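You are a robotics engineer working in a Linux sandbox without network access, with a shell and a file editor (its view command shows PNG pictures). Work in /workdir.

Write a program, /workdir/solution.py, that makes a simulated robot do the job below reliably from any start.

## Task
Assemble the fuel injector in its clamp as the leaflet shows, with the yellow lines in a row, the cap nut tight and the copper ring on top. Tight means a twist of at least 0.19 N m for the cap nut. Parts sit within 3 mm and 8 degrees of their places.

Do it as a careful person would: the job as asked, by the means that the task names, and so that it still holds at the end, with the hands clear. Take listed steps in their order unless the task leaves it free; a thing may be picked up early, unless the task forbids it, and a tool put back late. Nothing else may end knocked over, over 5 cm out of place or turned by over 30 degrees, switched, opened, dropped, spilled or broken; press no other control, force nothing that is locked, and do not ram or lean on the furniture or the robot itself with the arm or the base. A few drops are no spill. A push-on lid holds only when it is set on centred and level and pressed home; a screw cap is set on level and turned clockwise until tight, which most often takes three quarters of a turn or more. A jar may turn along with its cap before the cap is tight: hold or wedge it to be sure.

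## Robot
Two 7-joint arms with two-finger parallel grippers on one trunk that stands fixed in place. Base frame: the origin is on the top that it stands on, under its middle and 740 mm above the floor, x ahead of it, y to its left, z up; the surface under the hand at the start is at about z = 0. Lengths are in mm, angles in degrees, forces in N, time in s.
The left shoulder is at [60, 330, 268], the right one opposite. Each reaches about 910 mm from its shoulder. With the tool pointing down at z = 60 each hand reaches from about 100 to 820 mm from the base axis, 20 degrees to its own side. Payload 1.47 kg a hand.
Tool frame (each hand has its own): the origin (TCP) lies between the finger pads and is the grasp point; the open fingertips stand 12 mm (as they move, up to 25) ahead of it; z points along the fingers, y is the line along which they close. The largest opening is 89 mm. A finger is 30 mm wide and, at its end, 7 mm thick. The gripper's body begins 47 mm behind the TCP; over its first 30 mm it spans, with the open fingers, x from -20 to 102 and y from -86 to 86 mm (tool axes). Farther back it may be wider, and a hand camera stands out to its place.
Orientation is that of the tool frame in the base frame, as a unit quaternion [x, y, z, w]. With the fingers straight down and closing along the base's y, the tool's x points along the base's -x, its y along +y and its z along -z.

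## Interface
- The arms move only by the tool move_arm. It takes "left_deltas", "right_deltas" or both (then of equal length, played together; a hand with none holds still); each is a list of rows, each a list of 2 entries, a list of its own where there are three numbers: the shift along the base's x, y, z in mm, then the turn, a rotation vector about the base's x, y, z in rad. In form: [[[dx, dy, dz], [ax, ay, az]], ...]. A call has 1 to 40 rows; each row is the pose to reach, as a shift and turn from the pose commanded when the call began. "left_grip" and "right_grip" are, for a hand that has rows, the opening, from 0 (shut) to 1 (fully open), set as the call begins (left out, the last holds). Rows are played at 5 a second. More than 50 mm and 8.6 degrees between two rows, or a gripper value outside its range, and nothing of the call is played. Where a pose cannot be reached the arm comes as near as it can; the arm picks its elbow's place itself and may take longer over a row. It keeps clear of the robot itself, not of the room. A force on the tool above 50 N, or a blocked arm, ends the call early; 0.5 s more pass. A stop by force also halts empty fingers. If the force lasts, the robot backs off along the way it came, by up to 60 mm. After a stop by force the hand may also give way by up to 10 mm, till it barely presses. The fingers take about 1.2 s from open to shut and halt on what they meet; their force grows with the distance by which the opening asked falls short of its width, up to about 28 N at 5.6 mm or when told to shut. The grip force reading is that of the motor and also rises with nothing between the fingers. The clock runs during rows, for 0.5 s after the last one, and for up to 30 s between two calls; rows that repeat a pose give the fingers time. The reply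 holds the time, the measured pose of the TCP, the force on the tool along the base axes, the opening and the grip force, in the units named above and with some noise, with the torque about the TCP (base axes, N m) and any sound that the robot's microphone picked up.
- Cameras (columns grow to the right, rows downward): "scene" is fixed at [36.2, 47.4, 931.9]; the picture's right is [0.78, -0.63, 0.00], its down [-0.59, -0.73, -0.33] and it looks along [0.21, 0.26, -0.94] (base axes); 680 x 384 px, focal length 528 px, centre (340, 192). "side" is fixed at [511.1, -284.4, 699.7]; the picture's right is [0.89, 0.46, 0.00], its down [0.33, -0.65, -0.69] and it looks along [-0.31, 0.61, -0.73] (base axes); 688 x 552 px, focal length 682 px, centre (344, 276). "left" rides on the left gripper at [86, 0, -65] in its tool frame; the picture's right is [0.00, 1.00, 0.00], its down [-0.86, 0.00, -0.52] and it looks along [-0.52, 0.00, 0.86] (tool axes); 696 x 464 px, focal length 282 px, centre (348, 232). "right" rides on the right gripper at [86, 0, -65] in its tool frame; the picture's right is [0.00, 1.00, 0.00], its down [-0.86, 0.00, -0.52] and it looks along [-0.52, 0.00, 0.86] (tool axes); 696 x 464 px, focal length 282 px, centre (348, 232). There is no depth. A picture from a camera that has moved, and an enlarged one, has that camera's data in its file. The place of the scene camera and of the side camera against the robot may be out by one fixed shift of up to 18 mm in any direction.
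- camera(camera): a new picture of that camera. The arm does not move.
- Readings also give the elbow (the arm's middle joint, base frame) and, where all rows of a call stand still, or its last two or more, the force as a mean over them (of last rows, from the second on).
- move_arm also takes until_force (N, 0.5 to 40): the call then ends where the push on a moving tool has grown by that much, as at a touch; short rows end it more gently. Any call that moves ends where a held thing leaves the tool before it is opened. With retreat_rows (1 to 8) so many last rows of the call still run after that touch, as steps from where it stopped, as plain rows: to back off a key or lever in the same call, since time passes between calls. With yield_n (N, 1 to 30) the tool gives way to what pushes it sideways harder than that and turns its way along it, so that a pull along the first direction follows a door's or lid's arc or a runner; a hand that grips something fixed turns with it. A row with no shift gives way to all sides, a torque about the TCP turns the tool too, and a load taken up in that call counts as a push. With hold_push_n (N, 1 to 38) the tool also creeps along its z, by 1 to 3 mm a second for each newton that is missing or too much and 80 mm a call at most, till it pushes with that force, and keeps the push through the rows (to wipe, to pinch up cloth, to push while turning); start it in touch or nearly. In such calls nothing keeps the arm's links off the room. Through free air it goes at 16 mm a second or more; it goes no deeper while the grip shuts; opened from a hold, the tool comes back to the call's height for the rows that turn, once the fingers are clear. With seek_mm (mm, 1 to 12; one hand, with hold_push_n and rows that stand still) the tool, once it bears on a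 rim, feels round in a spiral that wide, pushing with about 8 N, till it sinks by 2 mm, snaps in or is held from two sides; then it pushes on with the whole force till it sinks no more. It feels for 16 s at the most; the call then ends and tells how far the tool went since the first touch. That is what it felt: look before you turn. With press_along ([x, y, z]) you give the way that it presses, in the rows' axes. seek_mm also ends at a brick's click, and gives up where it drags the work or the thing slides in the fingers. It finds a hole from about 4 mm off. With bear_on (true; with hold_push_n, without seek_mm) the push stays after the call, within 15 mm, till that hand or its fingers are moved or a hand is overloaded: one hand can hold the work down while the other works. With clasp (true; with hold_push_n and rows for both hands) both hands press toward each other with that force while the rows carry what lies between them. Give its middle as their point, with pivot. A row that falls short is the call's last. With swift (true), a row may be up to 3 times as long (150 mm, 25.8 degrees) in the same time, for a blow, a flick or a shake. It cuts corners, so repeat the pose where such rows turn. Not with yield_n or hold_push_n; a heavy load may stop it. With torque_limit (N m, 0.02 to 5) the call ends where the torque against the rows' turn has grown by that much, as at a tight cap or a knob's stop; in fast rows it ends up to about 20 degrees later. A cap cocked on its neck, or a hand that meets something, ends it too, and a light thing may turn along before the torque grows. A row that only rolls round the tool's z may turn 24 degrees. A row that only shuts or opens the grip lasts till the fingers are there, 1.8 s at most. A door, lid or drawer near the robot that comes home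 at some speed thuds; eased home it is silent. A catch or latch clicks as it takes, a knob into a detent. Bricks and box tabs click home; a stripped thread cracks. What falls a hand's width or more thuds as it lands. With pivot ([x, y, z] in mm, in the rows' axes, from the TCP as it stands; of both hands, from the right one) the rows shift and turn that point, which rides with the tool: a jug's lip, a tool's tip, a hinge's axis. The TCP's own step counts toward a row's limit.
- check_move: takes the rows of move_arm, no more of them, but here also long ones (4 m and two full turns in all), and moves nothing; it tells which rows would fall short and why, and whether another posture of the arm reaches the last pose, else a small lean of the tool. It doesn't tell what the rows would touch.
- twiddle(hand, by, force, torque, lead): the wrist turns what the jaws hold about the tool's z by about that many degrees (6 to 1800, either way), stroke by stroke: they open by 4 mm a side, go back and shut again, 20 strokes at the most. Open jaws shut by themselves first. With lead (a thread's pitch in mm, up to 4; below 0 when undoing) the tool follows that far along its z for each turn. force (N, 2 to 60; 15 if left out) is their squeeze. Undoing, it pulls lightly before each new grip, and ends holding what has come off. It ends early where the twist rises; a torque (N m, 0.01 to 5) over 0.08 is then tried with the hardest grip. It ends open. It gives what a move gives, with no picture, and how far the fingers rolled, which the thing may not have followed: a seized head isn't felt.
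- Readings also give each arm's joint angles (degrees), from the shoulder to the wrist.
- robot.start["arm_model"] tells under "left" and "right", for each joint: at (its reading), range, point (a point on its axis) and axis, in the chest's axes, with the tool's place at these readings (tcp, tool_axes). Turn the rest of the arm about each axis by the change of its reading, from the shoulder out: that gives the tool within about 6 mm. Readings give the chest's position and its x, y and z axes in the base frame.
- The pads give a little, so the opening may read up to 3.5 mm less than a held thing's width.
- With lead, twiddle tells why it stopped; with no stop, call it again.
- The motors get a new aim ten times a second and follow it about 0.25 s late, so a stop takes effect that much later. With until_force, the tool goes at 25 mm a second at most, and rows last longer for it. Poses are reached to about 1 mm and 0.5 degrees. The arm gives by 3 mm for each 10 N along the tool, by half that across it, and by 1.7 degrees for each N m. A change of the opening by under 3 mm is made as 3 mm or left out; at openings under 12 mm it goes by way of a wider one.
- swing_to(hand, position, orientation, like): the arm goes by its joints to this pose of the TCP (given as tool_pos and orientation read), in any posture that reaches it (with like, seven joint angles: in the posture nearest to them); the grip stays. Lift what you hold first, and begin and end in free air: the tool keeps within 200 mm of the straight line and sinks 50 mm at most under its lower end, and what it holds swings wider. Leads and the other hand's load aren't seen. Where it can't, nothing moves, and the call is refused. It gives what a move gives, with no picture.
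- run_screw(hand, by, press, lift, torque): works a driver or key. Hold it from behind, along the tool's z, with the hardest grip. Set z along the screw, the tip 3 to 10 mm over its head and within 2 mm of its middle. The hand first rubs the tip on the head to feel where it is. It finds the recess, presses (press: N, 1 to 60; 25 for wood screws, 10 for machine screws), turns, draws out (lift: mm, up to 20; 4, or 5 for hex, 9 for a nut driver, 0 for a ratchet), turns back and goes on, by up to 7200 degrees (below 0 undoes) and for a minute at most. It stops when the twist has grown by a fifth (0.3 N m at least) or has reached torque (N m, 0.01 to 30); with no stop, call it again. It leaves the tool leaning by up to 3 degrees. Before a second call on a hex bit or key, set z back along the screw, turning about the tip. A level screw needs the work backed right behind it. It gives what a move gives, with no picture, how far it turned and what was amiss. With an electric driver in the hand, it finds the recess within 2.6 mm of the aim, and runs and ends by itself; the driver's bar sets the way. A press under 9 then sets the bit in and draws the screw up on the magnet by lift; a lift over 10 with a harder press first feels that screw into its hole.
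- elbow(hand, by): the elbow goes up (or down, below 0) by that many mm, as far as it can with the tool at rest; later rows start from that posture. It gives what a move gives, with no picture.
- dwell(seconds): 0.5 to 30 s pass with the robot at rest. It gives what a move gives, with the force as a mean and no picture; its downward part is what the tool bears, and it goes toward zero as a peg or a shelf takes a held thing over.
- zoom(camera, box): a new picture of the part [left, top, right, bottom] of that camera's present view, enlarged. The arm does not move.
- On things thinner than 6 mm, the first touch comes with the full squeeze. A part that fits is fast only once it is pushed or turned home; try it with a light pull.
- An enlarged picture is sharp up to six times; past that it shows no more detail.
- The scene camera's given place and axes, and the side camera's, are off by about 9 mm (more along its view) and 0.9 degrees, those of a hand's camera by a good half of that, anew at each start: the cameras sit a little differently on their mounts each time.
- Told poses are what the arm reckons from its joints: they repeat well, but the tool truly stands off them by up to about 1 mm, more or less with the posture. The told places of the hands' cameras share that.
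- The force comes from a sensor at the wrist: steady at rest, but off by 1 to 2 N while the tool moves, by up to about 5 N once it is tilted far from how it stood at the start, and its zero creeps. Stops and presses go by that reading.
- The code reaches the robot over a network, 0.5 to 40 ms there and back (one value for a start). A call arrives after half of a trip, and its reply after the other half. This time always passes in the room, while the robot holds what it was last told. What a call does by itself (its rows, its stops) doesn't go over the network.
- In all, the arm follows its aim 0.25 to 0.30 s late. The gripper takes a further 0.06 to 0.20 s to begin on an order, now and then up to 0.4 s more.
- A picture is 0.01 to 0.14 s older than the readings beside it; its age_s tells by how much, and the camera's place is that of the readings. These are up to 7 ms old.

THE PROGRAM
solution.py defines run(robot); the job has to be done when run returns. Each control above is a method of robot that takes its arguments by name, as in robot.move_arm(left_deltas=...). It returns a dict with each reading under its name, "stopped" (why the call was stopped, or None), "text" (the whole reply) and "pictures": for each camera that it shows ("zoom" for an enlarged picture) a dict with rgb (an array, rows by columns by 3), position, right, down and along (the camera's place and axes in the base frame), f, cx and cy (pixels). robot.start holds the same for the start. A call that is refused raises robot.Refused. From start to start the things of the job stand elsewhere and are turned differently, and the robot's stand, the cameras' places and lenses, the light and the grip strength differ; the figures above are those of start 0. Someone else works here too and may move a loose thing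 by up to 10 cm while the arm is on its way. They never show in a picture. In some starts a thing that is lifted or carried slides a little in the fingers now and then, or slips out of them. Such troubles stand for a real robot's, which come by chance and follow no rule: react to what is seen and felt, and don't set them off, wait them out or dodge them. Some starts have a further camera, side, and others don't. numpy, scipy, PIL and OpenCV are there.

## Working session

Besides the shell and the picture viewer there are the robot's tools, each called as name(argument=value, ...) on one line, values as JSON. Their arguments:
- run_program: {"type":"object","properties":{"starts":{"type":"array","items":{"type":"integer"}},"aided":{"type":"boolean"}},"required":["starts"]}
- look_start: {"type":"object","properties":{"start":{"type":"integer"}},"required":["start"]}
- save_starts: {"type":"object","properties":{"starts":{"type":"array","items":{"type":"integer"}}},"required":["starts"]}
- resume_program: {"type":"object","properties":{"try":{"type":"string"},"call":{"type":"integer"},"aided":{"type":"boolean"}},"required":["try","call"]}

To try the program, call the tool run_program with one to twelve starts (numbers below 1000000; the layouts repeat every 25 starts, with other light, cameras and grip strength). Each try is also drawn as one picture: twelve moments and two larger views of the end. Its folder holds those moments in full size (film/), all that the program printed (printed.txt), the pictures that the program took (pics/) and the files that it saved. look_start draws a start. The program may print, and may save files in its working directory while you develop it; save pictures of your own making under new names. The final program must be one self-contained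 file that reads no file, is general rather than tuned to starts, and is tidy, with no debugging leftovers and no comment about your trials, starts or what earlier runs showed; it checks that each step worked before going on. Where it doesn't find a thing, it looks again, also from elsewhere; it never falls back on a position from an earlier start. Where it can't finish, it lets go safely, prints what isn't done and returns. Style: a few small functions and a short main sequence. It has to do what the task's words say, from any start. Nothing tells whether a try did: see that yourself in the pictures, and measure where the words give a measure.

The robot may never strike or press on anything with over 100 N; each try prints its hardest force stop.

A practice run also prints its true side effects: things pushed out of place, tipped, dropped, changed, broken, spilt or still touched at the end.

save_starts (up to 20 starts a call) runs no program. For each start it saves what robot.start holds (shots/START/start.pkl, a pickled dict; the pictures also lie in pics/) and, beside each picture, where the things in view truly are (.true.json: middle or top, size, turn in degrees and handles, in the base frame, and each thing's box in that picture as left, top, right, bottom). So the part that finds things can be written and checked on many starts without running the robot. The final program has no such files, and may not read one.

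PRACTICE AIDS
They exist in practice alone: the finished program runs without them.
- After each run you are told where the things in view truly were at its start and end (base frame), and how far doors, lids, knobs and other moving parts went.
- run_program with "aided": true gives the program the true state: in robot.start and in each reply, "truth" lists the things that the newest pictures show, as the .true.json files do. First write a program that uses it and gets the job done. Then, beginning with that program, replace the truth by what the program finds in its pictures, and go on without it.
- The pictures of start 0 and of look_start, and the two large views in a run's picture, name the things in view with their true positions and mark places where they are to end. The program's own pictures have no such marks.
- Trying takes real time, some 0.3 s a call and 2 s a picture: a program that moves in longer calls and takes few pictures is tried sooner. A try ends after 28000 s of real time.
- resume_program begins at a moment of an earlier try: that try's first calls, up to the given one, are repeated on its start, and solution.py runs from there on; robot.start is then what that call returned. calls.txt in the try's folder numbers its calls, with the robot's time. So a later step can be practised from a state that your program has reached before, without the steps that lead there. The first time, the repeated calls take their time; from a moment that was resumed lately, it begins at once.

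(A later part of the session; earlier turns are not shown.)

```bash
cd /workdir && cat src/h_grasp.py src/f_parts.py src/b_const.py
```

```text
TURNS = [frame(0, turn(EZ, yaw)) for yaw in range(0, 360, 15)]


@dataclass
class Grasp:
    cost: float
    width: float
    opening: float
    pick: np.ndarray  # the tool where it takes the part
    held: np.ndarray  # the part in the tool's axes
    goal: np.ndarray  # the part where it is let go

    def tool(self, pose):
        """The tool's pose with the part at this one."""
        return pose @ np.linalg.inv(self.held)


def holds(part, upward):
    """Ways for the pads to lie on a part whose axis points up (1), level (0) or down (-1): each a cost,
    the width between the pads and the tool's pose in the part's axes."""
    free, way_up = (1.5, part.shape.flip) if upward < 0 else (part.free, np.eye(4))
    line = np.outer(np.arange(max(free, 0) + 0.25, part.shape.height, 0.5), EZ)
    line = line[np.abs(part.shape.depth(carry(way_up, line)) - part.width / 2) < 0.6]
    leans = [lean for lean in range(-126, 127, 9) if (abs(lean) < 50 if upward else abs(lean) > 40)]
    asides = [sign * aside for sign in (1, -1) for aside in (2.2, 3.4, 6, 10, 15, 20, 24)]
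    for lean, aside, higher in product(leans, asides, (0, 0.13, 0.27)):
        axes = tool_axes(0, lean)
        lowest = axes @ [-15 if lean > 0 else 15, 0, FINGERTIP]
        hold = frame([aside, 0, free + higher * len(line)] - lowest, axes)
        x, _, z = carry(np.linalg.inv(hold), line).T
        touched = np.hypot(np.maximum(np.abs(x) - 11, 0), np.maximum(np.abs(z - 6) - 15, 0)) < 4
        share = touched.sum() / min(len(line), 56)
        if share > 0.4:
            looseness = 60 * max(0, 1 - share) + 0.4 * abs(x[touched].mean()) + 9 / abs(aside)
            yield looseness + 0.3 * abs(lean) + 20 * higher, part.width, way_up @ hold
    if not upward:
        deep = min(12, part.shape.radius - 1.2)
        for aside, rolled in product((0, 6, -6, 11, -11), (0, 5, 10)):
            by_the_ends = frame(part.shape.middle, turn(EZ, rolled)) @ frame([aside, FINGERTIP - deep, 0], turn(EX, 90))
            yield 10 + 30 * (part is not NUT) + 2 * abs(aside), part.shape.height, by_the_ends


def awkwardness(hand, relief, pose, opening, with_fingers=False):
    """A cost for how near the hand is to the things around it and to the ends of its reach."""
    points, (spin, _, roll) = hand_points(opening), hand.polar(pose)[3:]
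    placed, in_finger = carry(pose, points), points[:, 2] > -34
    cost = 4 * hand.cramped(pose, points) + 25 * hand.folded(pose) + (spin / 45) ** 2 + 0.4 * abs(roll)
    wrist_out = np.hypot(*(carry(pose, -WRIST * EZ) - hand.shoulder)[:2])
    cost += 0.2 * (1 + pose[2, 2]) * max(0, 250 - wrist_out) + 6 * hand.tried[hand.stance(pose)]
    for margin, weight in ((2, 1000), (4, 30), (8, 10), (14, 4)):
        cost += weight * (relief.rise(placed[~in_finger], margin + 4) > -4
                          or with_fingers and relief.rise(placed[in_finger], margin) > -0.2)
    return cost


def grasps(bench, part, goals):
    """The ways to take the part where it rests and to bring it to one of the (cost, pose) goals, the best first."""
    hand, relief, pose = bench.hand, bench.chart(without=part), bench.places[part]
    upward, waiting = round(pose[2, 2]), []
    ends = [pose, pose @ part.shape.flip][:1 + part.shape.reversible]
    for least, width, hold in sorted(holds(part, upward), key=lambda item: item[0]):
        while waiting and waiting[-1].cost < least:
            yield waiting.pop()

        @cache
        def endings(turned):
            found = []
            for cost, goal in goals:
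                place = goal @ TURNS[turned] @ hold
                if abs(place[2, 1]) < 0.55 and place[2, 2] < 0.6:
                    fall = max(0, 1 - carry(place, hand_points(width))[:, 2].min())
                    place = raised(place, fall)
                    if place[2, 2] < -0.6 or relief.rise(carry(place, hand_points(width + 4)), 2) < 0:
                        cost += 8 * fall + awkwardness(hand, relief, place, width + 8)
                        found.append((cost, raised(goal, fall)))
            return found

        for end, (turned, grip), (gap, doubt) in product(ends, enumerate(TURNS @ hold), ((12, 0), (7, 8))):
            pick, turned = end @ grip, turned * (part.keyed and upward > 0)
            if pick[2, 2] < -0.55 and abs(pick[2, 1]) < 0.55:
                cost = least + doubt + awkwardness(hand, relief, pick, width + gap, True)
                held = np.linalg.inv(TURNS[turned] @ hold)
                waiting += [Grasp(cost + more, width, width + gap, pick, held, goal)
                            for more, goal in (endings(turned) if cost < 200 else []) if cost + more < 200]
        waiting.sort(key=lambda grasp: -grasp.cost)
    yield from reversed(waiting)


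def plan(bench, part, goals):
    """The best grasp whose two ends the arm can reach, or None."""
    hand, unreachable = bench.hand, set()
    hand.grip(part.width + 12)
    for grasp in grasps(bench, part, goals):
        ends = {hand.stance(pose): pose for pose in (grasp.pick, grasp.tool(grasp.goal))}
        if unreachable.isdisjoint(ends) and len(unreachable) < 80:
            unreachable |= {stance for stance, pose in ends.items() if not bench.can_reach(pose)}
            if unreachable.isdisjoint(ends):
                hand.tried.update(ends.keys())
                return grasp


def drags(bench, part):
    """Tool poses with a corner of the shut fingers on the part, the best first, and the shift that draws it clear."""
    relief, solid = bench.chart(without=part), carry(bench.places[part], part.shape.solid)

    def crowding(shift):
        return sum(np.clip(relief.widened(margin)[relief.index(solid + t * shift)] - solid[:, 2], 0, 6).mean() / t
                   for t, margin in ((0.2, 0), (0.5, 4), (1, 10), (1, 20)))

    shift = min(28 * np.array(TURNS)[:, :3, 0], key=crowding)
    top = solid[solid[:, 2] > solid[:, 2].max() - 1.5].mean(0) - 0.3 * part.shape.radius * unit(shift)
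    poses = [frame(top, tool_axes(side, lean, roll)) @ frame([13 * np.sign(lean), 0, -FINGERTIP])
             for side, lean, roll in product(range(0, 360, 20), (15, -15, 35, -35, 55, -55), (0, 25, -25))]
    costs = [sum(awkwardness(bench.hand, relief, frame(t * shift) @ pose, 0, True) for t in (0, 1)) for pose in poses]
    return [poses[i] for i in np.argsort(costs)[:20] if costs[i] < 500], shift


def seat_goals(bench, part):
    """Poses at which the part may be let go over its seat; a keyed part has to stand upright first."""
    upright, turns = bench.places[part][2, 2] > 0.99, TURNS
    if part.keyed:
        turns = TURNS[:1] if upright else []
    elif part in PINS and upright:
        turns = TURNS[::12]
    return [(0, raised(bench.seat(part), part.drop) @ turned) for turned in turns]


def table_goals(bench, part):
    """Poses on a free spot from which the part is easier to take: its line inward, or its top outward."""
    room = ndimage.distance_transform_edt(bench.chart(without=part).heights == 0)
    spots = np.array([bench.hand.around(*place, 0.5) for place in lattice((-70, 70, 4), (290, 400, 15))])
    spot = spots[room[bench.relief.index(spots[:, :3, 3])].argmax()] * [1, -1, -1, 1]
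    ways = [] if part.slot or part is THRUST else [(60, TURNS[0])]
    if bench.places[part][2, 2] < 0.5:
        ways += [(125 if part.keyed else 60, part.shape.tilted(tilt) @ rolled)
                 for tilt in part.tilts()[1:2] for rolled in TURNS[::6]]
    goals = [(cost, spot @ turned @ way) for turned in TURNS for cost, way in ways]
    return [(cost + 20 * spot[:2, 0] @ (goal[:2, 0] * part.keyed - goal[:2, 2]), goal) for cost, goal in goals]
def rectangle(half_x, half_y, near_z, far_z):
    return np.array([(-half_x, -half_y, near_z), (-half_x, half_y, near_z), (half_x, half_y, far_z),
                     (half_x, -half_y, far_z)], float)


def tube(outer, inner, height):
    return Shape([(0, 0), (outer, 0), (outer, height), (0, height)],
                 [(0, 0, 0, inner, DOWN), (0, 0, height, inner, UP)])


def drilled(z, bore):
    return [(0, 0, z, bore, UP), (-12.7, 0, z, 1.05, UP), *((x, y, z, 2.75, UP) for x, y in DOWELS)]


BODY = Shape([(0, -8), (17.4, -8), (17.4, 0), (0, 0)], drilled(0, 8.45)).above(-1)
HOLDER = Shape([(0, 0)], [(0, 28, 27.5, 4.4, UP), (-50, 28, 21.5, 4.4, UP), (50, 28, 16, 4.5, UP)],
               rectangle(77.8, 51.9, 16, 16))
NUT_GROOVES = Shape([(0, 0)], [(0, 0, z, 21.7, OUT) for z in (34, 38, 48)])
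LEAFLET = Shape([(0, 0)], corners=rectangle(96, 210, 0, 265) + 96 * EX)

# Blocks that stand on the table: x, y, half length, half width, corner radius, top.
CLAMP_BLOCKS = [(0, 0, 0, 0, 19, 100), (0, 0, 49, 58, 0, 10), (1, 0, 25, 36, 0, 37), (-28, 0, 28, 13, 0, 73),
                *((x, 0, 8, 43, 0, 32) for x in (-20, 20)),
                *((x, y, 0, 0, 7, 18) for x in (-39, 39) for y in (-48, 48))]
HOLDER_BLOCKS = [(0, 0, 78, 52, 0, 16), (0, 28, 0, 0, 4, 28), (-50, 28, 0, 0, 4, 23)]
ARM_BLOCKS = [(0, 0, 0, 0, 70, 14), (0, 0, 0, 0, 48, 100)]
LEAFLET_BLOCKS = [(x + 3, 0, 3, 210, 1, 1.37 * (x + 6)) for x in range(0, 192, 6)]

# Colours, as logarithms of red and of blue over green, less those of the table.
STEEL, BRASS, BLUE, COPPER = (0.2, 0.17), (0.33, -0.34), (-0.1, 0.46), (0.66, -0.25)


@dataclass(eq=False)
class Part:
    name: str
    shape: Shape
    colour: tuple
    seat: tuple  # where its foot belongs, from the middle of the body's top
    width: float  # where it is gripped
    free: float  # length above its foot that the fingers leave free
    hidden: float  # length above its foot that does not show once it is in its seat
    sure: float = 0.42  # share of its edges that a close look has to show
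    drop: float = 0.0  # height over its seat at which it is let go
    slack: float = 1.5  # it is in when the hand gets this near to that height
    keyed: bool = False  # its yellow line has to meet the body's
    slot: tuple = None  # where it stands in the parts holder
    perch: float = 0.0  # height of the peg that it may sit on

    def showing(self, pose):
        """As much of its shape as shows where it rests."""
        return self.shape.above(13) if self.slot and pose[2, 2] > 0.99 and 2 < pose[2, 3] < 7 else self.shape

    def tilts(self):
        """The tilts at which it can rest on a level top."""
        return [0] + [105 if self is NOZZLE else 90] * (self not in (DISC, RING)) + [180] * (self in (THRUST, NUT))

    def attitudes(self, step, tilts=None):
        """The ways in which it may rest over the origin: groups of poses, step degrees apart."""
        yaws = [frame(0, turn(EZ, yaw)) for yaw in range(0, 360, step)]
        groups = [[frame(self.perch * EZ)]] * bool(self.perch and not tilts)
        for tilt in tilts or self.tilts():
            turns = np.array_split(yaws, 1 if tilts else 3) if tilt % 180 else [yaws[:None if self is DISC else 1]]
            groups += [list(group @ self.shape.tilted(tilt)) for group in turns]
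        return groups


SLEEVE = Part("spacer sleeve", tube(7.8, 5, 13), BRASS, (0, 0, -56.4), 15.3, 4.5, 12, drop=52.8)
SPRING = Part("spring", tube(7.8, 4.9, 31), BLUE, (0, 0, -43.4), 15.8, 16, 30, 0.27, drop=28.5, slack=6)
THRUST = Part("thrust piece", Shape([(0, 0), (4.2, 0), (4.2, 8), (7.8, 8), (7.6, 19), (0, 19)]),
              STEEL, (0, 0, -20.4), 15.8, 11.5, 18, drop=9.8)
PINS = [Part("dowel pin", Shape([(0, 0), (1.4, 0), (2.5, 2.5), (2.5, 27.5), (1.4, 30), (0, 30)]),
             STEEL, (x, y, -10), 4.8, 14.5, 12, 0.35, slot=(slot, -28, 4.2)) for (x, y), slot in zip(DOWELS, (50, 0))]
DISC = Part("stop disc", Shape([(0, 0), (17.4, 0), (17.4, 12), (0, 12)], drilled(12, 2.55)),
            STEEL, (0, 0, 0), 34.9, 2, 11, slack=4, keyed=True)
NEEDLE = Part("nozzle needle", Shape([(0, 0), (1.4, 0), (2.25, 3), (2.25, 11.6), (4, 11.6), (4, 34), (2.9, 36),
                                      (2.9, 47), (0.45, 52.6), (0, 52.6)]),
              STEEL, (0, 0, 0.4), 8, 23, 13, 0.35, slack=5, slot=(-50, -28, 4.6))
NOZZLE = Part("nozzle", Shape([(0, 0), (17.35, 0), (17.35, 18.4), (8.9, 18.4), (8.9, 49),
                               (3.3, 56), (1.2, 60), (0, 60)]),
              STEEL, (0, 0, 12), 17.7, 22, 17, 0.37, slack=3, keyed=True)
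NUT = Part("cap nut", Shape([(0, 0), (21.8, 0), (21.8, 48), (20.7, 60), (0, 60)],
                            [(0, 0, 0, 18.6, DOWN), (0, 0, 60, 9.4, UP)]),
           STEEL, (0, 0, -18.4), 43.4, 15, 30, 0.22, drop=6.4, slack=6)
RING = Part("copper ring", tube(16.4, 9.65, 4), COPPER, (0, 0, 41.6), 32.8, -1.8, 3, drop=3.5, slack=5, perch=16)
PARTS = [SLEEVE, SPRING, THRUST, *PINS, DISC, NEEDLE, NOZZLE, NUT, RING]
CAMERA = frame([86, 0, -65], np.array([[0, 1, 0], [-0.8566, 0, -0.516], [-0.516, 0, 0.8566]]).T)
PICTURE, FOCAL = np.array([696, 464]), 282.5
FINGERTIP = 25.0
BODY_TOP = 100.4
DOWELS = (4.35, 11.93), (4.35, -11.93)
SHIFTS, SHIFTS_AND_YAW, SLIDES_AND_YAW = np.eye(6)[:3], np.eye(6)[[0, 1, 2, 5]], np.eye(6)[[0, 1, 5]]
MOUNT_TRUST = np.repeat([0.25, 2.0], 3)
UP, DOWN, OUT = (0, 1), (0, -1), (1, 0)
WRIST = 247.0  # from the TCP back to the wrist's bend
TIGHT = 0.25  # N m; the cap nut needs 0.19
SLIP = 20.0  # how far a held part may have slid down in the fingers
MAST_ROOM = 150.0  # kept between the elbow and the robot's mast
EASY_JOINTS = np.array([170, 100, 35, 179, 171, 170, 171])
```

```bash
cd /workdir && cat src/d_hand.py src/g_site.py
```

```text
class Trouble(Exception):
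    """A step that did not go as planned."""


def tool_axes(side, lean=0.0, roll=0.0):
    """Fingers down with the camera toward the heading side; lean tips them toward the camera, roll across it."""
    return turn(EZ, side) @ turn(EX, roll) @ turn(EY, -lean) * [1, -1, -1]


def between(a, b):
    """The shift and turn that take pose a to pose b."""
    return np.r_[b[:3, 3] - a[:3, 3], Rotation.from_matrix(b[:3, :3] @ a[:3, :3].T).as_rotvec(degrees=True)]


def steps(poses, shift, angle):
    """The poses after the first, with more put in so that no step is longer than shift or angle."""
    out = []
    for a, b in zip(poses, poses[1:]):
        way = between(a, b)
        n = int(max(np.linalg.norm(way[:3]) / shift, np.linalg.norm(way[3:]) / angle)) + 1
        out += [nudged(a, way * i / n) for i in range(1, n + 1)]
    return out


class Arm:
    """The joints of an arm, in degrees, and where they put its tool."""

    def __init__(self, model, chest):
        self.at, self.axes = np.array(model["at"]), unit(np.array(model["axis"]))
        axes = Rotation.from_matrix(np.transpose(model["tool_axes"])).as_matrix()
        self.hinges, self.tool = np.add(model["point"], chest), frame(np.add(model["tcp"], chest), axes)
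        low, high = np.transpose(model["range"])
        self.limits = np.maximum(low + 2, -EASY_JOINTS), np.minimum(high - 2, EASY_JOINTS)

    def posed(self, joints):
        """The tool's pose and the places of the joints."""
        moved, hinges = np.eye(4), []
        for hinge, axes in zip(self.hinges, turn(self.axes, (joints - self.at)[:, None])):
            hinges.append(carry(moved, hinge))
            moved = moved @ frame(hinge - axes @ hinge, axes)
        return moved @ self.tool, np.array(hinges)

    def solve(self, pose, start, weights):
        """Joints that give the pose, stay near the start by these weights and keep the elbow off the mast; or None."""
        def misses(joints):
            tool, hinges = self.posed(joints)
            crowding = max(0, MAST_ROOM - np.hypot(*hinges[3, :2]))
            return np.r_[between(tool, pose) * [1, 1, 1, 4, 4, 4], 0.2 * crowding, weights * (joints - start)]

        limits = np.minimum(self.limits[0], start - 1), np.maximum(self.limits[1], start + 1)
        best = least_squares(misses, start, bounds=limits, ftol=1e-3, max_nfev=60)
        return best.x if np.abs(best.fun[:6]).max() < 1.5 else None

    def posture(self, pose):
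        """Joints that give the pose with the elbow up and, if that will do, the wrist not turned over; or None."""
        swivel = np.clip(heading(carry(pose, -WRIST * EZ) - self.hinges[0]) * self.axes[0, 2], -165, 165)
        for wrists in product((-60, 0, 60), (50, 110), (-120, 0, 120)), product((-150, 150), (-50,), (-120, 0, 120)):
            starts = [np.array([swivel, -30, 0, 150, *wrist]) for wrist in wrists]
            starts.sort(key=lambda start: np.linalg.norm(between(self.posed(start)[0], pose)[3:]))
            for start in starts[:3]:
                joints = self.solve(pose, start, 0.05 * np.eye(7)[2])
                if joints is not None:
                    return joints


class Hand:
    """One arm: its readings, moves and camera."""

    def __init__(self, robot, name):
        self.robot, self.name, self.reply = robot, name, robot.start
        self.arm = Arm(robot.start["arm_model"][name], robot.start["chest position"])
        self.shoulder, self.mount, self.table = self.arm.hinges[0], np.zeros(6), np.zeros(3)
        self.aim, self.load, self.tried = self.pose, np.zeros((0, 3)), Counter()

    def read(self, what):
        return self.reply[f"{self.name}_{what}"]

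    @property
    def pose(self):
        return frame(self.read("tool_pos"), Rotation.from_quat(self.read("orientation")).as_matrix())

    @property
    def width(self):
        return self.read("gripper_width")

    def points(self):
        """Points that fill the hand and what it holds (tool axes)."""
        return np.r_[hand_points(round(self.width)), self.load]

    def around(self, bearing, radius, height, spin=0.0, lean=0.0):
        """A tool pose given about the arm's base; spin turns the camera away from straight outward."""
        position = self.shoulder * [1, 1, 0] + turn(EZ, bearing) @ [radius, 0, height]
        return frame(position, tool_axes(bearing + spin, lean))

    def polar(self, pose):
        """The arguments of around that give this pose, and its roll."""
        out = pose[:3, 3] - self.shoulder
        side, roll, pitch = Rotation.from_matrix(pose[:3, :3] * [1, -1, -1]).as_euler("ZXY", degrees=True)
        return np.array([heading(out), np.hypot(*out[:2]), pose[2, 3], wrap(side - heading(out)), -pitch, roll])

    def stance(self, pose):
        """What poses that are much alike have in common."""
        return tuple(np.rint(self.polar(pose) / [30, 100, 80, 15, 9, 15]))

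    def cramped(self, pose, points):
        """By how many mm the hand's points are too near the arm's own base."""
        return max(0, 78 - np.hypot(*(carry(pose, points) - self.shoulder)[:, :2].T).min())

    def folded(self, pose):
        """Whether the wrist is nearer to the shoulder than the elbow likes."""
        x, y, z = carry(np.linalg.inv(pose), self.shoulder)
        return np.hypot(np.hypot(x, y) - 76, z + WRIST) < 142

    def eased(self, pose, points):
        """The pose, leaned outward about the fingertips by as little as gives the arm room."""
        tips = frame(carry(pose, FINGERTIP * EZ))
        across = unit(np.cross(EZ, tips[:3, 3] - self.shoulder))
        leaned = [tips @ frame(0, turn(across, lean)) @ np.linalg.inv(tips) @ pose for lean in range(0, 16, 3)]
        return min(leaned, key=lambda pose: self.cramped(pose, points) + 10 * self.folded(raised(pose, -15)))

    def rows(self, poses):
        ways = [between(self.aim, pose) for pose in poses]
        return {f"{self.name}_deltas": [[w[:3].tolist(), np.radians(w[3:]).tolist()] for w in ways]}

    def arrived(self, reply, pose):
        """Takes in the reply to a move; true if the pose was reached."""
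        self.reply = reply
        shift, angle = np.linalg.norm(between(self.pose, pose).reshape(2, 3), axis=1)
        reached = not reply["stopped"] and shift < 3 and angle < 2
        held_up = not reply["stopped"] and np.linalg.norm(self.read("contact_force")) > 1.2 * shift + 2
        self.aim = pose if reached or held_up else self.pose
        if "left the tool" in (reply["stopped"] or "") and len(self.load):
            self.load = self.load[:0]
            raise Trouble("it slipped out of the fingers")
        if not reached and not reply["stopped"] and np.abs(self.read("contact_force")).max() < 3: say("   SHORT", self.robot.n, between(self.pose, pose), self.polar(pose).round(), np.round(self.read("joint angles")))  #DEV
        return reached

    def play(self, poses, **options):
        return self.arrived(self.robot.move_arm(**self.rows(poses), **options), poses[-1])

    def swing(self, poses, joints):
        """Goes to the last pose by the joints or, if that is refused, by rows through them all."""
        position, orientation = poses[-1][:3, 3].tolist(), Rotation.from_matrix(poses[-1][:3, :3]).as_quat().tolist()
        try:
            reply = self.robot.swing_to(hand=self.name, position=position, orientation=orientation, like=list(joints))
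        except self.robot.Refused:
            say("   REFUSED", self.robot.n, self.polar(poses[-1]).round(), joints.round(), np.round(self.read("joint angles")))  #DEV
            return self.move(*poses)
        if np.abs(joints - reply[self.name + "_joint angles"])[3:].max() > 8: say("   POSTURE", self.robot.n, joints.round(), reply[self.name + "_joint angles"])  #DEV
        return self.arrived(reply, poses[-1])

    def move(self, *poses, pace=40, **options):
        """Goes straight through the poses; true if it got to the last."""
        way = steps([self.aim, *poses], pace, 8)
        return all(self.play(way[i:i + 20], **options) for i in range(0, len(way), 20))

    def lift(self, height, pace):
        """Goes straight up or, if the arm's own base is in the way, a little outward too; true if it got there."""
        goal, outward = raised(self.aim, height), frame(15 * unit((self.aim[:3, 3] - self.shoulder) * [1, 1, 0]))
        return (self.move(goal, pace=pace)
                or not self.reply["stopped"] and self.move(outward @ self.aim, outward @ goal, pace=pace))

    def follow(self, line):
        """Goes through the postures: by the joints where there is room, and by rows near the arm's own base."""
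        poses = [self.arm.posed(joints)[0] for joints in line]
        tight = [self.cramped(pose, self.points()) > 0 or len(line) < 4 for pose in poses]
        for (by_rows, _), run in groupby(range(1, len(line)), lambda i: (tight[i - 1] or tight[i], i // 20)):
            run = list(run)
            way = [poses[i] for i in run]
            if not (self.move(*way) if by_rows else self.swing(way, line[run[-1]])):
                return False
        return True

    def home_in(self, pose):
        """Takes out what the arm is off a pose that it has just gone to."""
        for _ in range(3):
            miss = between(self.pose, pose)
            if np.linalg.norm(miss[:2]) < 0.35:
                break
            self.play([nudged(self.aim, 0.7 * miss)])

    def park(self, bearing):
        """Takes the hand up over everything and swings it into the open."""
        pose = self.around(bearing, 260, 350)
        self.lift(360 - self.aim[2, 3], 40)
        self.swing([pose], self.arm.posture(pose))

    def grip(self, width):
        if abs(width - self.width) > 2:
            self.play([self.aim], **{f"{self.name}_grip": min(1.0, width / 89)})

    def look(self, point=None, width=0.0):
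        """A picture: the whole view, or about width mm around the point."""
        if point is None:
            return View(self.robot.camera(camera=self.name)["pictures"][self.name], self.mount, self.table)
        seen = carry(np.linalg.inv(self.pose @ CAMERA @ nudged(np.eye(4), self.mount)), point)
        half = PICTURE / 2 * np.clip(width * FOCAL / seen[2] / PICTURE[1], 1 / 6, 1)
        middle = np.clip(PICTURE / 2 + FOCAL * seen[:2] / seen[2], half, PICTURE - half)
        box = np.rint(np.r_[middle - half, middle + half]).astype(int).tolist()
        return View(self.robot.zoom(camera=self.name, box=box)["pictures"]["zoom"], self.mount, self.table)
SURVEY = (95, 230), (62, 260), (30, 300), (-5, 300), (-40, 300), (-75, 280), (-45, 450)


def turned_to_line(pose, views):
    """The nozzle's pose, turned so that its x axis points at the yellow line on its collar."""
    angles = np.arange(360)
    points = np.array([turn(EZ, angle) @ [r, 0, 18.4] for angle in angles for r in (11, 13, 15)])
    yellow = shown = 0
    for view in views:
        shows = ~NOZZLE.shape.hides(points, carry(np.linalg.inv(pose), view.pose[:3, 3]))
        blue = sample(view.colour[..., 1], view.project(points, pose)[None])[0] - view.table[1]
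        yellow += (shows * np.clip(-3 * blue, 0, 1)).reshape(360, 3).sum(1)
        shown += shows.reshape(360, 3).sum(1)
    yellow = ndimage.gaussian_filter1d(yellow / np.maximum(shown, 1), 8, mode="wrap")
    if yellow.max() < 0.3:
        raise Trouble("its yellow line was not seen")
    return pose @ frame(0, turn(EZ, yellow.argmax()))


def turned_to_hexagon(pose, views):
    """The lying cap nut's pose, with its z axis toward the end that has the grooves and the hexagon."""
    shifts = np.outer(np.arange(-2, 2.1, 0.4), pose[:3, 2])
    return search(NUT_GROOVES, [pose, pose @ NUT.shape.flip], shifts, views, 0.3)[0][1]


class Bench:
    """The working hand and what it has seen of the table."""

    def __init__(self, hand):
        self.hand, self.body, self.face, self.relief = hand, None, BODY_TOP, Relief(200)
        self.mounted, self.places, self.guesses, self.first_views = [], {}, {}, []

    def seat(self, part):
        return self.body @ frame(part.seat)

    def survey(self, aside=0, astray=None):
        """Looks over the whole table and finds what stands on it; a part that is astray may be anywhere."""
        poses = [self.hand.around(bearing - aside, radius, 330, 0, 20) for bearing, radius in SURVEY]
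        self.views = self.pictures(poses, None, 0)
        self.hand.table[:] = table_colour(self.views)
        if self.body is None:
            self.relief = self.hull = Relief.carved(self.views)
            self.find_body()
        self.hull = Relief.carved(self.views)
        keep("survey", self.views, part=astray and PARTS.index(astray))  #DEV
        self.find_fixtures()
        self.astray = astray
        self.take_stock()
        self.first_views = self.first_views or self.views

    def cells(self, least, most, z):
        """Places at height z in the work area that lie between least and most mm inside something."""
        depth = ndimage.distance_transform_edt(self.hull.heights > 0) * Relief.CELL
        x, y = np.moveaxis(Relief.PLACES, -1, 0)
        chosen = (depth >= least) & (depth <= most) & (x > -50) & (x < 680) & (y > -280) & (y < 820)
        places = Relief.PLACES[::2, ::2][chosen[::2, ::2]]
        return np.c_[places, np.full(len(places), z)]

    def find_body(self):
        """Finds the injector body and, on its top face, the error of the camera's mount."""
        cells = self.cells(8, 70, BODY_TOP)
        sightings = [found for view in self.views for found in search(BODY, [np.eye(4)], cells, [view], 1.5, 2)]

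        def support(sighting):
            near = [score for score, pose in sightings if np.linalg.norm(pose - sighting[1]) < 35]
            return np.square([sighting[0], *near]).sum()

        while sightings and max(map(support, sightings)) > 0.15:
            pose = max(sightings, key=support)[1]
            sightings = [(score, other) for score, other in sightings if np.linalg.norm(other - pose) > 35]
            top = pose[:3, 3]
            views = self.inspect(top, 90, 90, 3)
            bearing, radius = self.hand.polar(pose)[:2]
            views += self.pictures([self.hand.around(bearing + aside * 4000 / radius, max(radius, 190), 250, 40 * aside)
                                    for aside in (1, -1)], top, 90)
            pose, share = calibrate(BODY, pose, views)
            keep("body", views); say("body", pose[:3, 3], heading(pose[:3, 0]), share, self.hand.mount)  #DEV
            if share > 0.55:
                self.body = pose
                return
            self.hand.mount[:] = 0
        raise Trouble("the injector body was not found")

    def find_outline(self, shape, yaws, cells, blur, ways=(0,)):
        poses = [fit(shape, settle(shape, pose, self.views, 3 * blur, np.add.outer(ways, range(-3, 4)).flat),
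                     self.views, SLIDES_AND_YAW, (4, 2))[0]
                 for _, pose in search(shape, [frame(0, turn(EZ, yaw)) for yaw in yaws], cells, self.views, blur, 4)]
        if not poses:
            raise Trouble("the parts holder or the leaflet was not found")
        return max(poses, key=lambda pose: likeness(shape, pose, np.zeros((1, 3)), self.views, 0.5))

    def find_fixtures(self):
        cells = self.cells(1, 6, 0)
        leaflet = self.find_outline(LEAFLET, range(-30, 31, 4), cells[cells[:, 0] > self.body[0, 3]], 5)
        self.holder = self.find_outline(HOLDER, range(0, 180, 5), self.cells(36, 62, 0), 3, (0, 180))
        self.fixtures = Relief()
        for pose, blocks in ((self.body, CLAMP_BLOCKS), (self.holder, HOLDER_BLOCKS), (leaflet, LEAFLET_BLOCKS),
                             (frame(self.hand.shoulder), ARM_BLOCKS)):
            self.fixtures.stand(pose, blocks)

    def chart(self, without=None):
        """The relief of the fixtures, of the parts and of whatever else the survey showed."""
        relief = Relief(np.maximum(self.fixtures.heights, self.unknown))
        for part, pose in self.places.items():
            if part is not without:
                relief.add(carry(pose, part.shape.solid))
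        return relief

    def take_stock(self):
        """Notes where each part seems to be; the most distinct ones claim their places first."""
        earlier, self.places, self.unknown = self.places, {part: self.seat(part) for part in self.mounted}, 0
        for part in (*PINS, NEEDLE, RING, SPRING, SLEEVE, NUT, NOZZLE, DISC, THRUST):
            if part not in self.mounted:
                found = self.lookalikes(part) if part is self.astray or not part.slot else []
                if part is self.astray:
                    found += self.newcomers(part) + [(0.3, earlier.get(part))] * (part in earlier)
                in_slot = [self.holder @ frame(part.slot)] if part.slot else []
                self.guesses[part] = in_slot + distinct(found, part.shape)[:4]
                if self.guesses[part]:
                    self.places[part] = self.guesses[part][0]
        self.unknown = self.hull.heights * (self.chart().widened(20) == 0)
        self.relief = self.chart()

    def newcomers(self, part):
        """(score, pose) of the part wherever something has turned up since the first survey."""
        shape, size = part.shape, max(part.shape.height, 2 * part.shape.radius)
        ground = np.dstack([Relief.PLACES, self.fixtures.heights])
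        middles = ground + min(shape.radius, shape.height) * EZ
        signs = [cv2.GaussianBlur(sample(view.news(first), view.project(middles)), (0, 0), 1 + size / 8)
                 for view, first in product(self.views, self.first_views) if np.allclose(view.told, first.told, atol=2)]
        if len(signs) < 3:
            return []
        score = np.sort(signs, axis=0)[-3:-1].mean(0) * (ground[..., 2] < 40) * (ground[..., 0] > -40)
        peaks = (score == ndimage.maximum_filter(score, 25)) & (score > 0.04)
        self.scores = np.sort(score[peaks])[::-1][:3].round(2)  #DEV
        around = square(size / 3, 2)
        clearest = np.argsort(-score[peaks])[:3]
        return [(like + 0.3 * sign, pose) for sign, spot in zip(score[peaks][clearest], ground[peaks][clearest])
                for like, pose in search(shape, sum(part.attitudes(15), []), around + spot, self.views, 1.2)]

    def lookalikes(self, part):
        """(score, pose) of the part wherever the survey shows something of its colour and shape."""
        shape, patch = part.shape, (int(part.shape.radius) | 1,) * 2
        ground = self.chart().widened(0.7 * shape.radius)
        stride = 1 + (shape.radius > 10)
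        near = (ground <= 16) & (np.linalg.norm(Relief.PLACES - self.body[:2, 3], axis=-1) < 450)
        cells = np.dstack([Relief.PLACES, ground])[::stride, ::stride]
        solid, votes = near[::stride, ::stride] & (cells[..., 0] > -40), 0
        for view in self.views:
            pixels = view.project(cells + (part.perch + min(shape.height, 2 * shape.radius, 18) - 1) * EZ)
            solid &= sample(cv2.blur(view.bare, patch), pixels) < 0.6
            coloured = np.max([view.tinted(tint) for tint in np.linspace(part.colour, STEEL, 5)[:3]], 0)
            votes += sample(cv2.blur(coloured, patch), pixels) > 0.25
        on_table = ndimage.minimum_filter(self.hull.heights * (self.fixtures.heights == 0), 25) == 0
        cells = cells[solid & (votes >= 2) & on_table[::stride, ::stride]]
        ways, blur = part.attitudes(10 if part.slot else 20), max(0.7, shape.radius / 12)
        raised_up = search(shape, ways[bool(part.perch)], cells[cells[:, 2] > 0], self.views, blur, 3)
        return (search(shape, sum(ways, []), cells[cells[:, 2] == 0], self.views, blur, 3)
                + [(score - 0.1, pose) for score, pose in raised_up])

    def measure(self, part, guess, views):
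        """The part's pose near the guess, whichever way it rests, and how well the views bear it out."""
        shape, middle = part.showing(guess), carry(guess, part.shape.middle)
        levels = self.fixtures.heights[self.fixtures.index(middle + square(16, 8))]
        trials = [(0, 8, levels[12], poses, SHIFTS_AND_YAW if poses[1:] else SHIFTS) for poses in part.attitudes(10)]
        if shape is not part.shape:
            trials = [(-0.15, 5, part.slot[2], [np.eye(4)], SHIFTS)]
        elif part is self.astray and len(views) > 1:
            tilts = range(0, 91 if shape.reversible else 181, 10)
            trials += [(0.15, 8, level, poses, np.eye(6))
                       for level in set(levels[levels <= 16]) for poses in part.attitudes(10, tilts)]
        fits = []
        for doubt, span, level, poses, free in trials:
            rough = search(shape, poses, square(span, span / 8) + [*middle[:2], level], views, 0.6)[0][1]
            pose, share = fit(shape, rough, views, free, (1.2, 0.7, 0.4, 0.4))
            sunk = shape.bottom(rough) - shape.bottom(pose)
            doubt += max(0, abs(sunk) - 8) / 40
            fits.append((raised(pose, sunk), share + likeness(shape, pose, np.zeros((1, 3)), views, 0.6)[0] - doubt))
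        self.fits = sorted((round(f[1], 2) for f in fits), reverse=True)[:3]; self.best = max(f[1] for f in fits)  #DEV
        return max(fits, key=lambda item: item[1])

    def locate(self, part):
        """Looks closely at the places where the part may be, till it is found."""
        loose = {other: pose for other, pose in self.places.items() if other is not part and other not in self.mounted}
        mistaken = [pose for other, pose in loose.items() if {part, other} == {DISC, NOZZLE}]
        for guess in self.guesses[part] + mistaken:
            middle = carry(guess, part.shape.middle)
            views = self.inspect(middle, 60 + part.shape.height / 2)
            pose, score = self.measure(part, guess, views)
            if np.linalg.norm(carry(pose, part.shape.middle) - middle) > 6:
                pose, score = self.measure(part, pose, views)
            keep(part.name, views); say("locate", part.name, carry(pose, part.shape.middle), pose[2, 2], self.fits, true(part.name))  #DEV
            if score > 0.43 + part.sure / 2:
                if part is NOZZLE and pose[2, 2] > 0.5:
                    pose = turned_to_line(pose, views)
                self.places[part] = turned_to_hexagon(pose, views) if part is NUT and abs(pose[2, 2]) < 0.5 else pose
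                for other in loose:
                    if np.linalg.norm(loose[other][:2, 3] - pose[:2, 3]) < 8:
                        del self.places[other]
                self.relief = self.chart()
                return
        raise Trouble("it was not found")

    def forearm_is_clear(self, hinges):
        return self.relief.rise(np.linspace(hinges[3], hinges[4], 8), 60) <= -70

    def can_reach(self, pose):
        """Whether the arm gets to the pose; near its own base, the way down to it is checked too."""
        hand, joints = self.hand, self.hand.arm.posture(pose)
        way = [raised(pose, rise) for rise in (0, 20, 45)] if hand.polar(pose)[1] < 150 else [pose]
        return (joints is not None and self.forearm_is_clear(hand.arm.posed(joints)[1])
                and not any("no clear" in hand.robot.check_move(**hand.rows([step]))["text"] for step in way))

    def route(self, goal, above):
        """Postures that lead from over the hand to at least so far above the goal, clear of everything; or None."""
        hand, points, room = self.hand, self.hand.points(), 12 + SLIP * bool(len(self.hand.load))

        def crowding(joints):
            tool, hinges = hand.arm.posed(joints)
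            blocked = self.relief.rise(carry(tool, points), 14) > -room or not self.forearm_is_clear(hinges)
            return np.inf if blocked or np.hypot(*hinges[3, :2]) < MAST_ROOM - 25 else hand.cramped(tool, points)

        def landings(pose, joints):
            for rise in (0, 15, 30, 50, 75, 100, 130, 170, 220, 280) if joints is not None else ():
                lifted = hand.arm.solve(raised(pose, rise), joints, 0.01)
                if lifted is not None and crowding(lifted) < np.inf:
                    yield rise, lifted

        pairs = product(landings(hand.aim, np.array(hand.read("joint angles"))),
                        landings(raised(goal, above), hand.arm.posture(goal)))
        for (_, a), (_, b) in sorted(pairs, key=lambda pair: 2 * pair[0][0] + pair[1][0]):
            line, most = np.linspace(a, b, int(np.abs(b - a).max() / 3) + 2), max(crowding(a), crowding(b)) + 2
            if all(crowding(joints) < most for joints in line):
                return line

    def hop(self, goal, above=0.0):
        """Lifts the hand, swings it over the goal and lowers it to so far above; true if it got there."""
        hand, line = self.hand, self.route(goal, above)
        if line is None:
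            say("   NOROUTE", hand.polar(hand.aim).round(), hand.polar(goal).round(), np.round(hand.read("joint angles")))  #DEV
            return False
        rise = hand.arm.posed(line[0])[0][2, 3] - hand.aim[2, 3]
        arrived = (rise < 5 or hand.lift(rise, 20)) and hand.follow(line)
        if hand.reply["stopped"]:
            raise Trouble("the arm met something on its way")
        return arrived and hand.move(raised(goal, above), pace=20)

    def travel(self, goal, above=0.0):
        """Takes the hand to so far above the goal, if need be by way of the open space near where it is or is going."""
        hand = self.hand
        for bearing in (None, *(np.clip(hand.polar(end)[0], -65, 50) for end in (hand.aim, goal))):
            if bearing is not None and not self.hop(hand.around(bearing, 270, 280)):
                hand.park(bearing)
            if self.hop(goal, above):
                return
        raise Trouble("the arm did not get there")

    def withdraw(self):
        """Takes the hand straight up till it is clear of everything."""
        rise = self.relief.rise(carry(self.hand.aim, np.r_[hand_points(0), self.hand.points()]), 14)
        self.hand.lift(np.clip(rise + 15, 1, 120), 12)

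    def lookouts(self, point, height, count):
        """Tool poses, well apart in spin, from which the camera has a clear view of the point."""
        bearing, radius = self.hand.polar(frame(point))[:2]
        points, costs = np.r_[hand_points(0), hand_points(89)], {}
        for spin in range(-135, 136, 15):
            pose = self.hand.eased(self.hand.around(bearing, max(radius, 175), point[2] + height, spin), points)
            rise = max(0, self.relief.rise(carry(pose, points), 14) + 15)
            pose = raised(pose, rise)
            sight = point + np.outer(np.arange(40, 150, 4), unit(carry(pose, CAMERA[:3, 3]) - point))
            x, y, z = carry(np.linalg.inv(pose @ CAMERA), point)
            hidden = self.relief.rise(sight, 8) > 0 or y / z > 0.4
            costs[spin] = (rise + 300 * hidden + 50 * self.hand.cramped(pose, points) + abs(abs(spin) - 45) / 3, pose)
        chosen = []
        for spin in sorted(costs, key=lambda spin: costs[spin][0]):
            if len(chosen) < count and all(abs(spin - other) > 150 / count for other in chosen):
                chosen.append(spin)
        return [costs[spin][1] for spin in sorted(chosen, reverse=bool(self.hand.polar(self.hand.aim)[3] > 0))]

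    def pictures(self, poses, point, width):
        """Views of the point from those of the tool poses that the hand gets to."""
        views = []
        for pose in poses:
            with suppress(Trouble):
                self.travel(pose)
                self.hand.grip(89)
                views.append(self.hand.look(point, width))
        if 2 * len(views) < len(poses):
            raise Trouble("the camera could not be brought there")
        return views

    def inspect(self, point, width, height=115, count=2):
        return self.pictures(self.lookouts(point, height, count), point, width)
```

```bash
cd /workdir && wc -l runs/046_start1024/calls.txt && sed -n 300,330p runs/046_start1024/calls.txt | cut -c1-220; ls runs/046_start1024/pics | grep png | tr '\n' ' '
```

```text
843 runs/046_start1024/calls.txt
300 389.2 s swing_to
301 390.0 s move_arm
302 390.0 s zoom
303 392.2 s swing_to
304 393.6 s swing_to
305 394.3 s move_arm
306 394.4 s zoom
307 401.6 s move_arm
308 406.9 s check_move
309 406.9 s check_move
310 406.9 s check_move
311 407.0 s check_move
312 409.2 s swing_to
313 411.2 s swing_to
314 412.9 s swing_to
315 413.6 s move_arm
316 414.8 s move_arm
317 414.8 s zoom
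318 417.0 s move_arm
319 418.4 s move_arm
320 419.6 s move_arm
321 421.3 s move_arm
322 423.2 s swing_to
323 427.9 s move_arm
324 429.5 s swing_to
325 430.3 s move_arm
326 432.2 s move_arm
327 433.8 s move_arm
328 435.0 s move_arm
329 435.7 s move_arm
330 437.7 s move_arm
000_left.png 000_right.png 000_scene.png 000_side.png 007_left.png 013_left.png 017_left.png 020_left.png 024_left.png 027_left.png 031_left.png 036_zoom.png 040_zoom.png 045_zoom.png 048_zoom.png 053_zoom.png 057_zoom.png 062_zoom.png 070_zoom.png 087_zoom.png 090_zoom.png 095_zoom.png 102_zoom.png 122_zoom.png 126_zoom.png 131_zoom.png 137_zoom.png 157_zoom.png 162_zoom.png 175_zoom.png 179_zoom.png 186_zoom.png 223_zoom.png 227_zoom.png 230_zoom.png 235_zoom.png 241_zoom.png 274_zoom.png 279_zoom.png 282_zoom.png 288_zoom.png 298_zoom.png 305_zoom.png 309_zoom.png 314_left.png 319_left.png 322_left.png 325_left.png 329_left.png 332_left.png 335_left.png 339_zoom.png 343_zoom.png 355_zoom.png 421_zoom.png 425_zoom.png 430_left.png 434_left.png 437_left.png 440_left.png 443_left.png 446_left.png 449_left.png 453_zoom.png 457_zoom.png 472_zoom.png 540_zoom.png 545_zoom.png 549_left.png 554_left.png 557_left.png 560_left.png 563_left.png 566_left.png 569_left.png 573_zoom.png 577_zoom.png 619_zoom.png 623_zoom.png 626_left.png 629_left.png 633_left.png 636_left.png 639_left.png 642_left.png 645_left.png 649_zoom.png 654_zoom.png 668_zoom.png 737_zoom.png 741_zoom.png 745_left.png 750_left.png 753_left.png 756_left.png 759_left.png 763_left.png 766_left.png 769_zoom.png 776_zoom.png 789_zoom.png 856_zoom.png 860_zoom.png 863_left.png 866_left.png 869_left.png 872_left.png 875_left.png 878_left.png 882_left.png 886_zoom.png 892_zoom.png 906_zoom.png 
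```

View /workdir/runs/046_start1024/film.png

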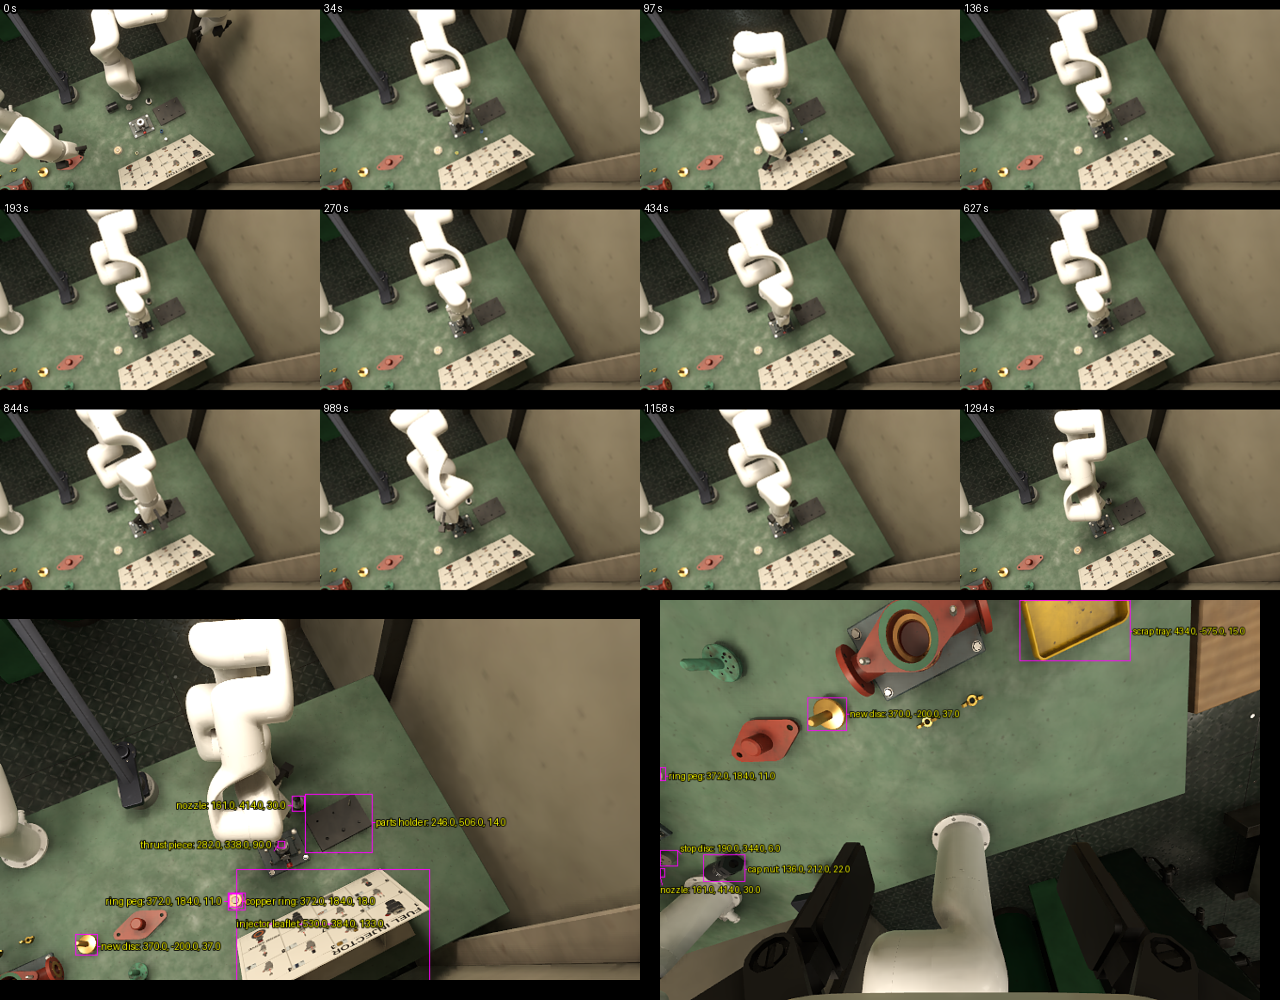

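```bash
cd /workdir && python - <<'E'
from PIL import Image, ImageDraw
ns=[274,279,282,288,298,339,343,355,421,425,453,457,472,573,577,649,654,668,769,776]
W,H=348,232
S=Image.new('RGB',(W*5,H*4))
for i,n in enumerate(ns):
    im=Image.open(f'runs/046_start1024/pics/{n:03d}_zoom.png').convert('RGB').resize((W,H))
    ImageDraw.Draw(im).text((4,4),str(n),fill='yellow')
    S.paste(im,(i%5*W,i//5*H))
S.save('v/a.png')
E
cat tres.py; cat mk; cat devhook.py
```

```text
def run(robot):
    robot=Spy(robot); robot.start.setdefault('arm_model',pickle.load(open('/workdir/shots/%d/start.pkl'%LAYOUT,'rb'))['arm_model'])
    b=Bench(Hand(robot,'left')); b.mounted=PARTS[:INDEX]; say('RESULT',persist(b,PARTS[INDEX]))
LAYOUT,INDEX=4,2
#!/bin/bash
cd /workdir; for f in src/*.py devhook.py $1; do cat $f; echo; echo; done > solution.py; python -c "import solution"; rm -f log.txt
import pickle, time
np.set_printoptions(precision=1,suppress=True,linewidth=200)
LOG=open('log.txt','w'); TRUTH={}; SC={}; NKEEP=[0]; T0=time.time()
import builtins
def say(*a): builtins.print(*[round(float(x),2) if isinstance(x,(float,np.floating)) else x for x in a],file=LOG,flush=True)
def keep(tag,views,**more):
    NKEEP[0]+=1
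    pickle.dump(dict(views=[dict(jpg=cv2.imencode('.jpg',v.rgb.astype(np.uint8),[cv2.IMWRITE_JPEG_QUALITY,98,cv2.IMWRITE_JPEG_SAMPLING_FACTOR,cv2.IMWRITE_JPEG_SAMPLING_FACTOR_444])[1],position=v.told[:3,3],right=v.told[:3,0],down=v.told[:3,1],along=v.told[:3,2],f=v.lens[0,0],cx=v.lens[0,2],cy=v.lens[1,2]) for v in views],mount=views[0].mount.copy(),table=views[0].table.copy(),truth=dict(TRUTH),**more),open(f'k{NKEEP[0]:03d}_{tag.replace(" ","-")}.pkl','wb'))
def note_truth(reply):
    L=reply.get('truth') or []
    for n in {t['name'] for t in L}: TRUTH[n]=[t for t in L if t['name']==n]
def true(n): return 'T'+';'.join('%d %d %d t%d y%d'%(*t['centre'],t['tilt'],t['yaw']) for t in TRUTH.get(n,[])) if TRUTH else ''
class Spy:
    def __init__(s,r): s.r=r; s.n=0; s.w=None; note_truth(r.start)
    def watch(s,hand,part,held): s.w=[hand,part,carry(held,part.shape.middle),held,0]
    def slid(s,r):
        if not s.w or not len(s.w[0].load) or not r.get('truth') or 'left_tool_pos' not in r: return
        P=frame(r['left_tool_pos'],Rotation.from_quat(r['left_orientation']).as_matrix())
        L=[(carry(np.linalg.inv(P),t['centre']),t['tilt']) for t in r['truth'] if t['name']==s.w[1].name]
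        if not L: return
        c,t=min(L,key=lambda l:np.linalg.norm(l[0])); e=np.degrees(np.arccos(abs((P@s.w[3])[2,2]).clip(0,1))); dt=min(t,180-t)-e
        if np.abs(c-s.w[2]).max()>1.9 or abs(dt-s.w[4])>3: say('   SLID',s.n,s.w[1].name,c-s.w[2],'tilt',round(dt),'z',P[2,3]); s.w[2]=c; s.w[4]=dt
    def __getattr__(s,k):
        a=getattr(s.r,k)
        if k in('start','Refused'): return a
        def call(**kw):
            r=a(**kw); s.n+=1; note_truth(r); s.slid(r)
            for key in r:
                if 'sound' in key or 'heard' in key: say('   SOUND',s.n,r[key])
            for key in r:
                if key.startswith('hardest press') and r[key]!=SC.get('hp'): SC['hp']=r[key]; say('   STOP PRESS',s.n,r[key])
            if r.get('stopped') and 'as much as was asked' not in r['stopped']: say('   STOP',s.n,k,r['stopped'][:130])
            return r
        return call
```

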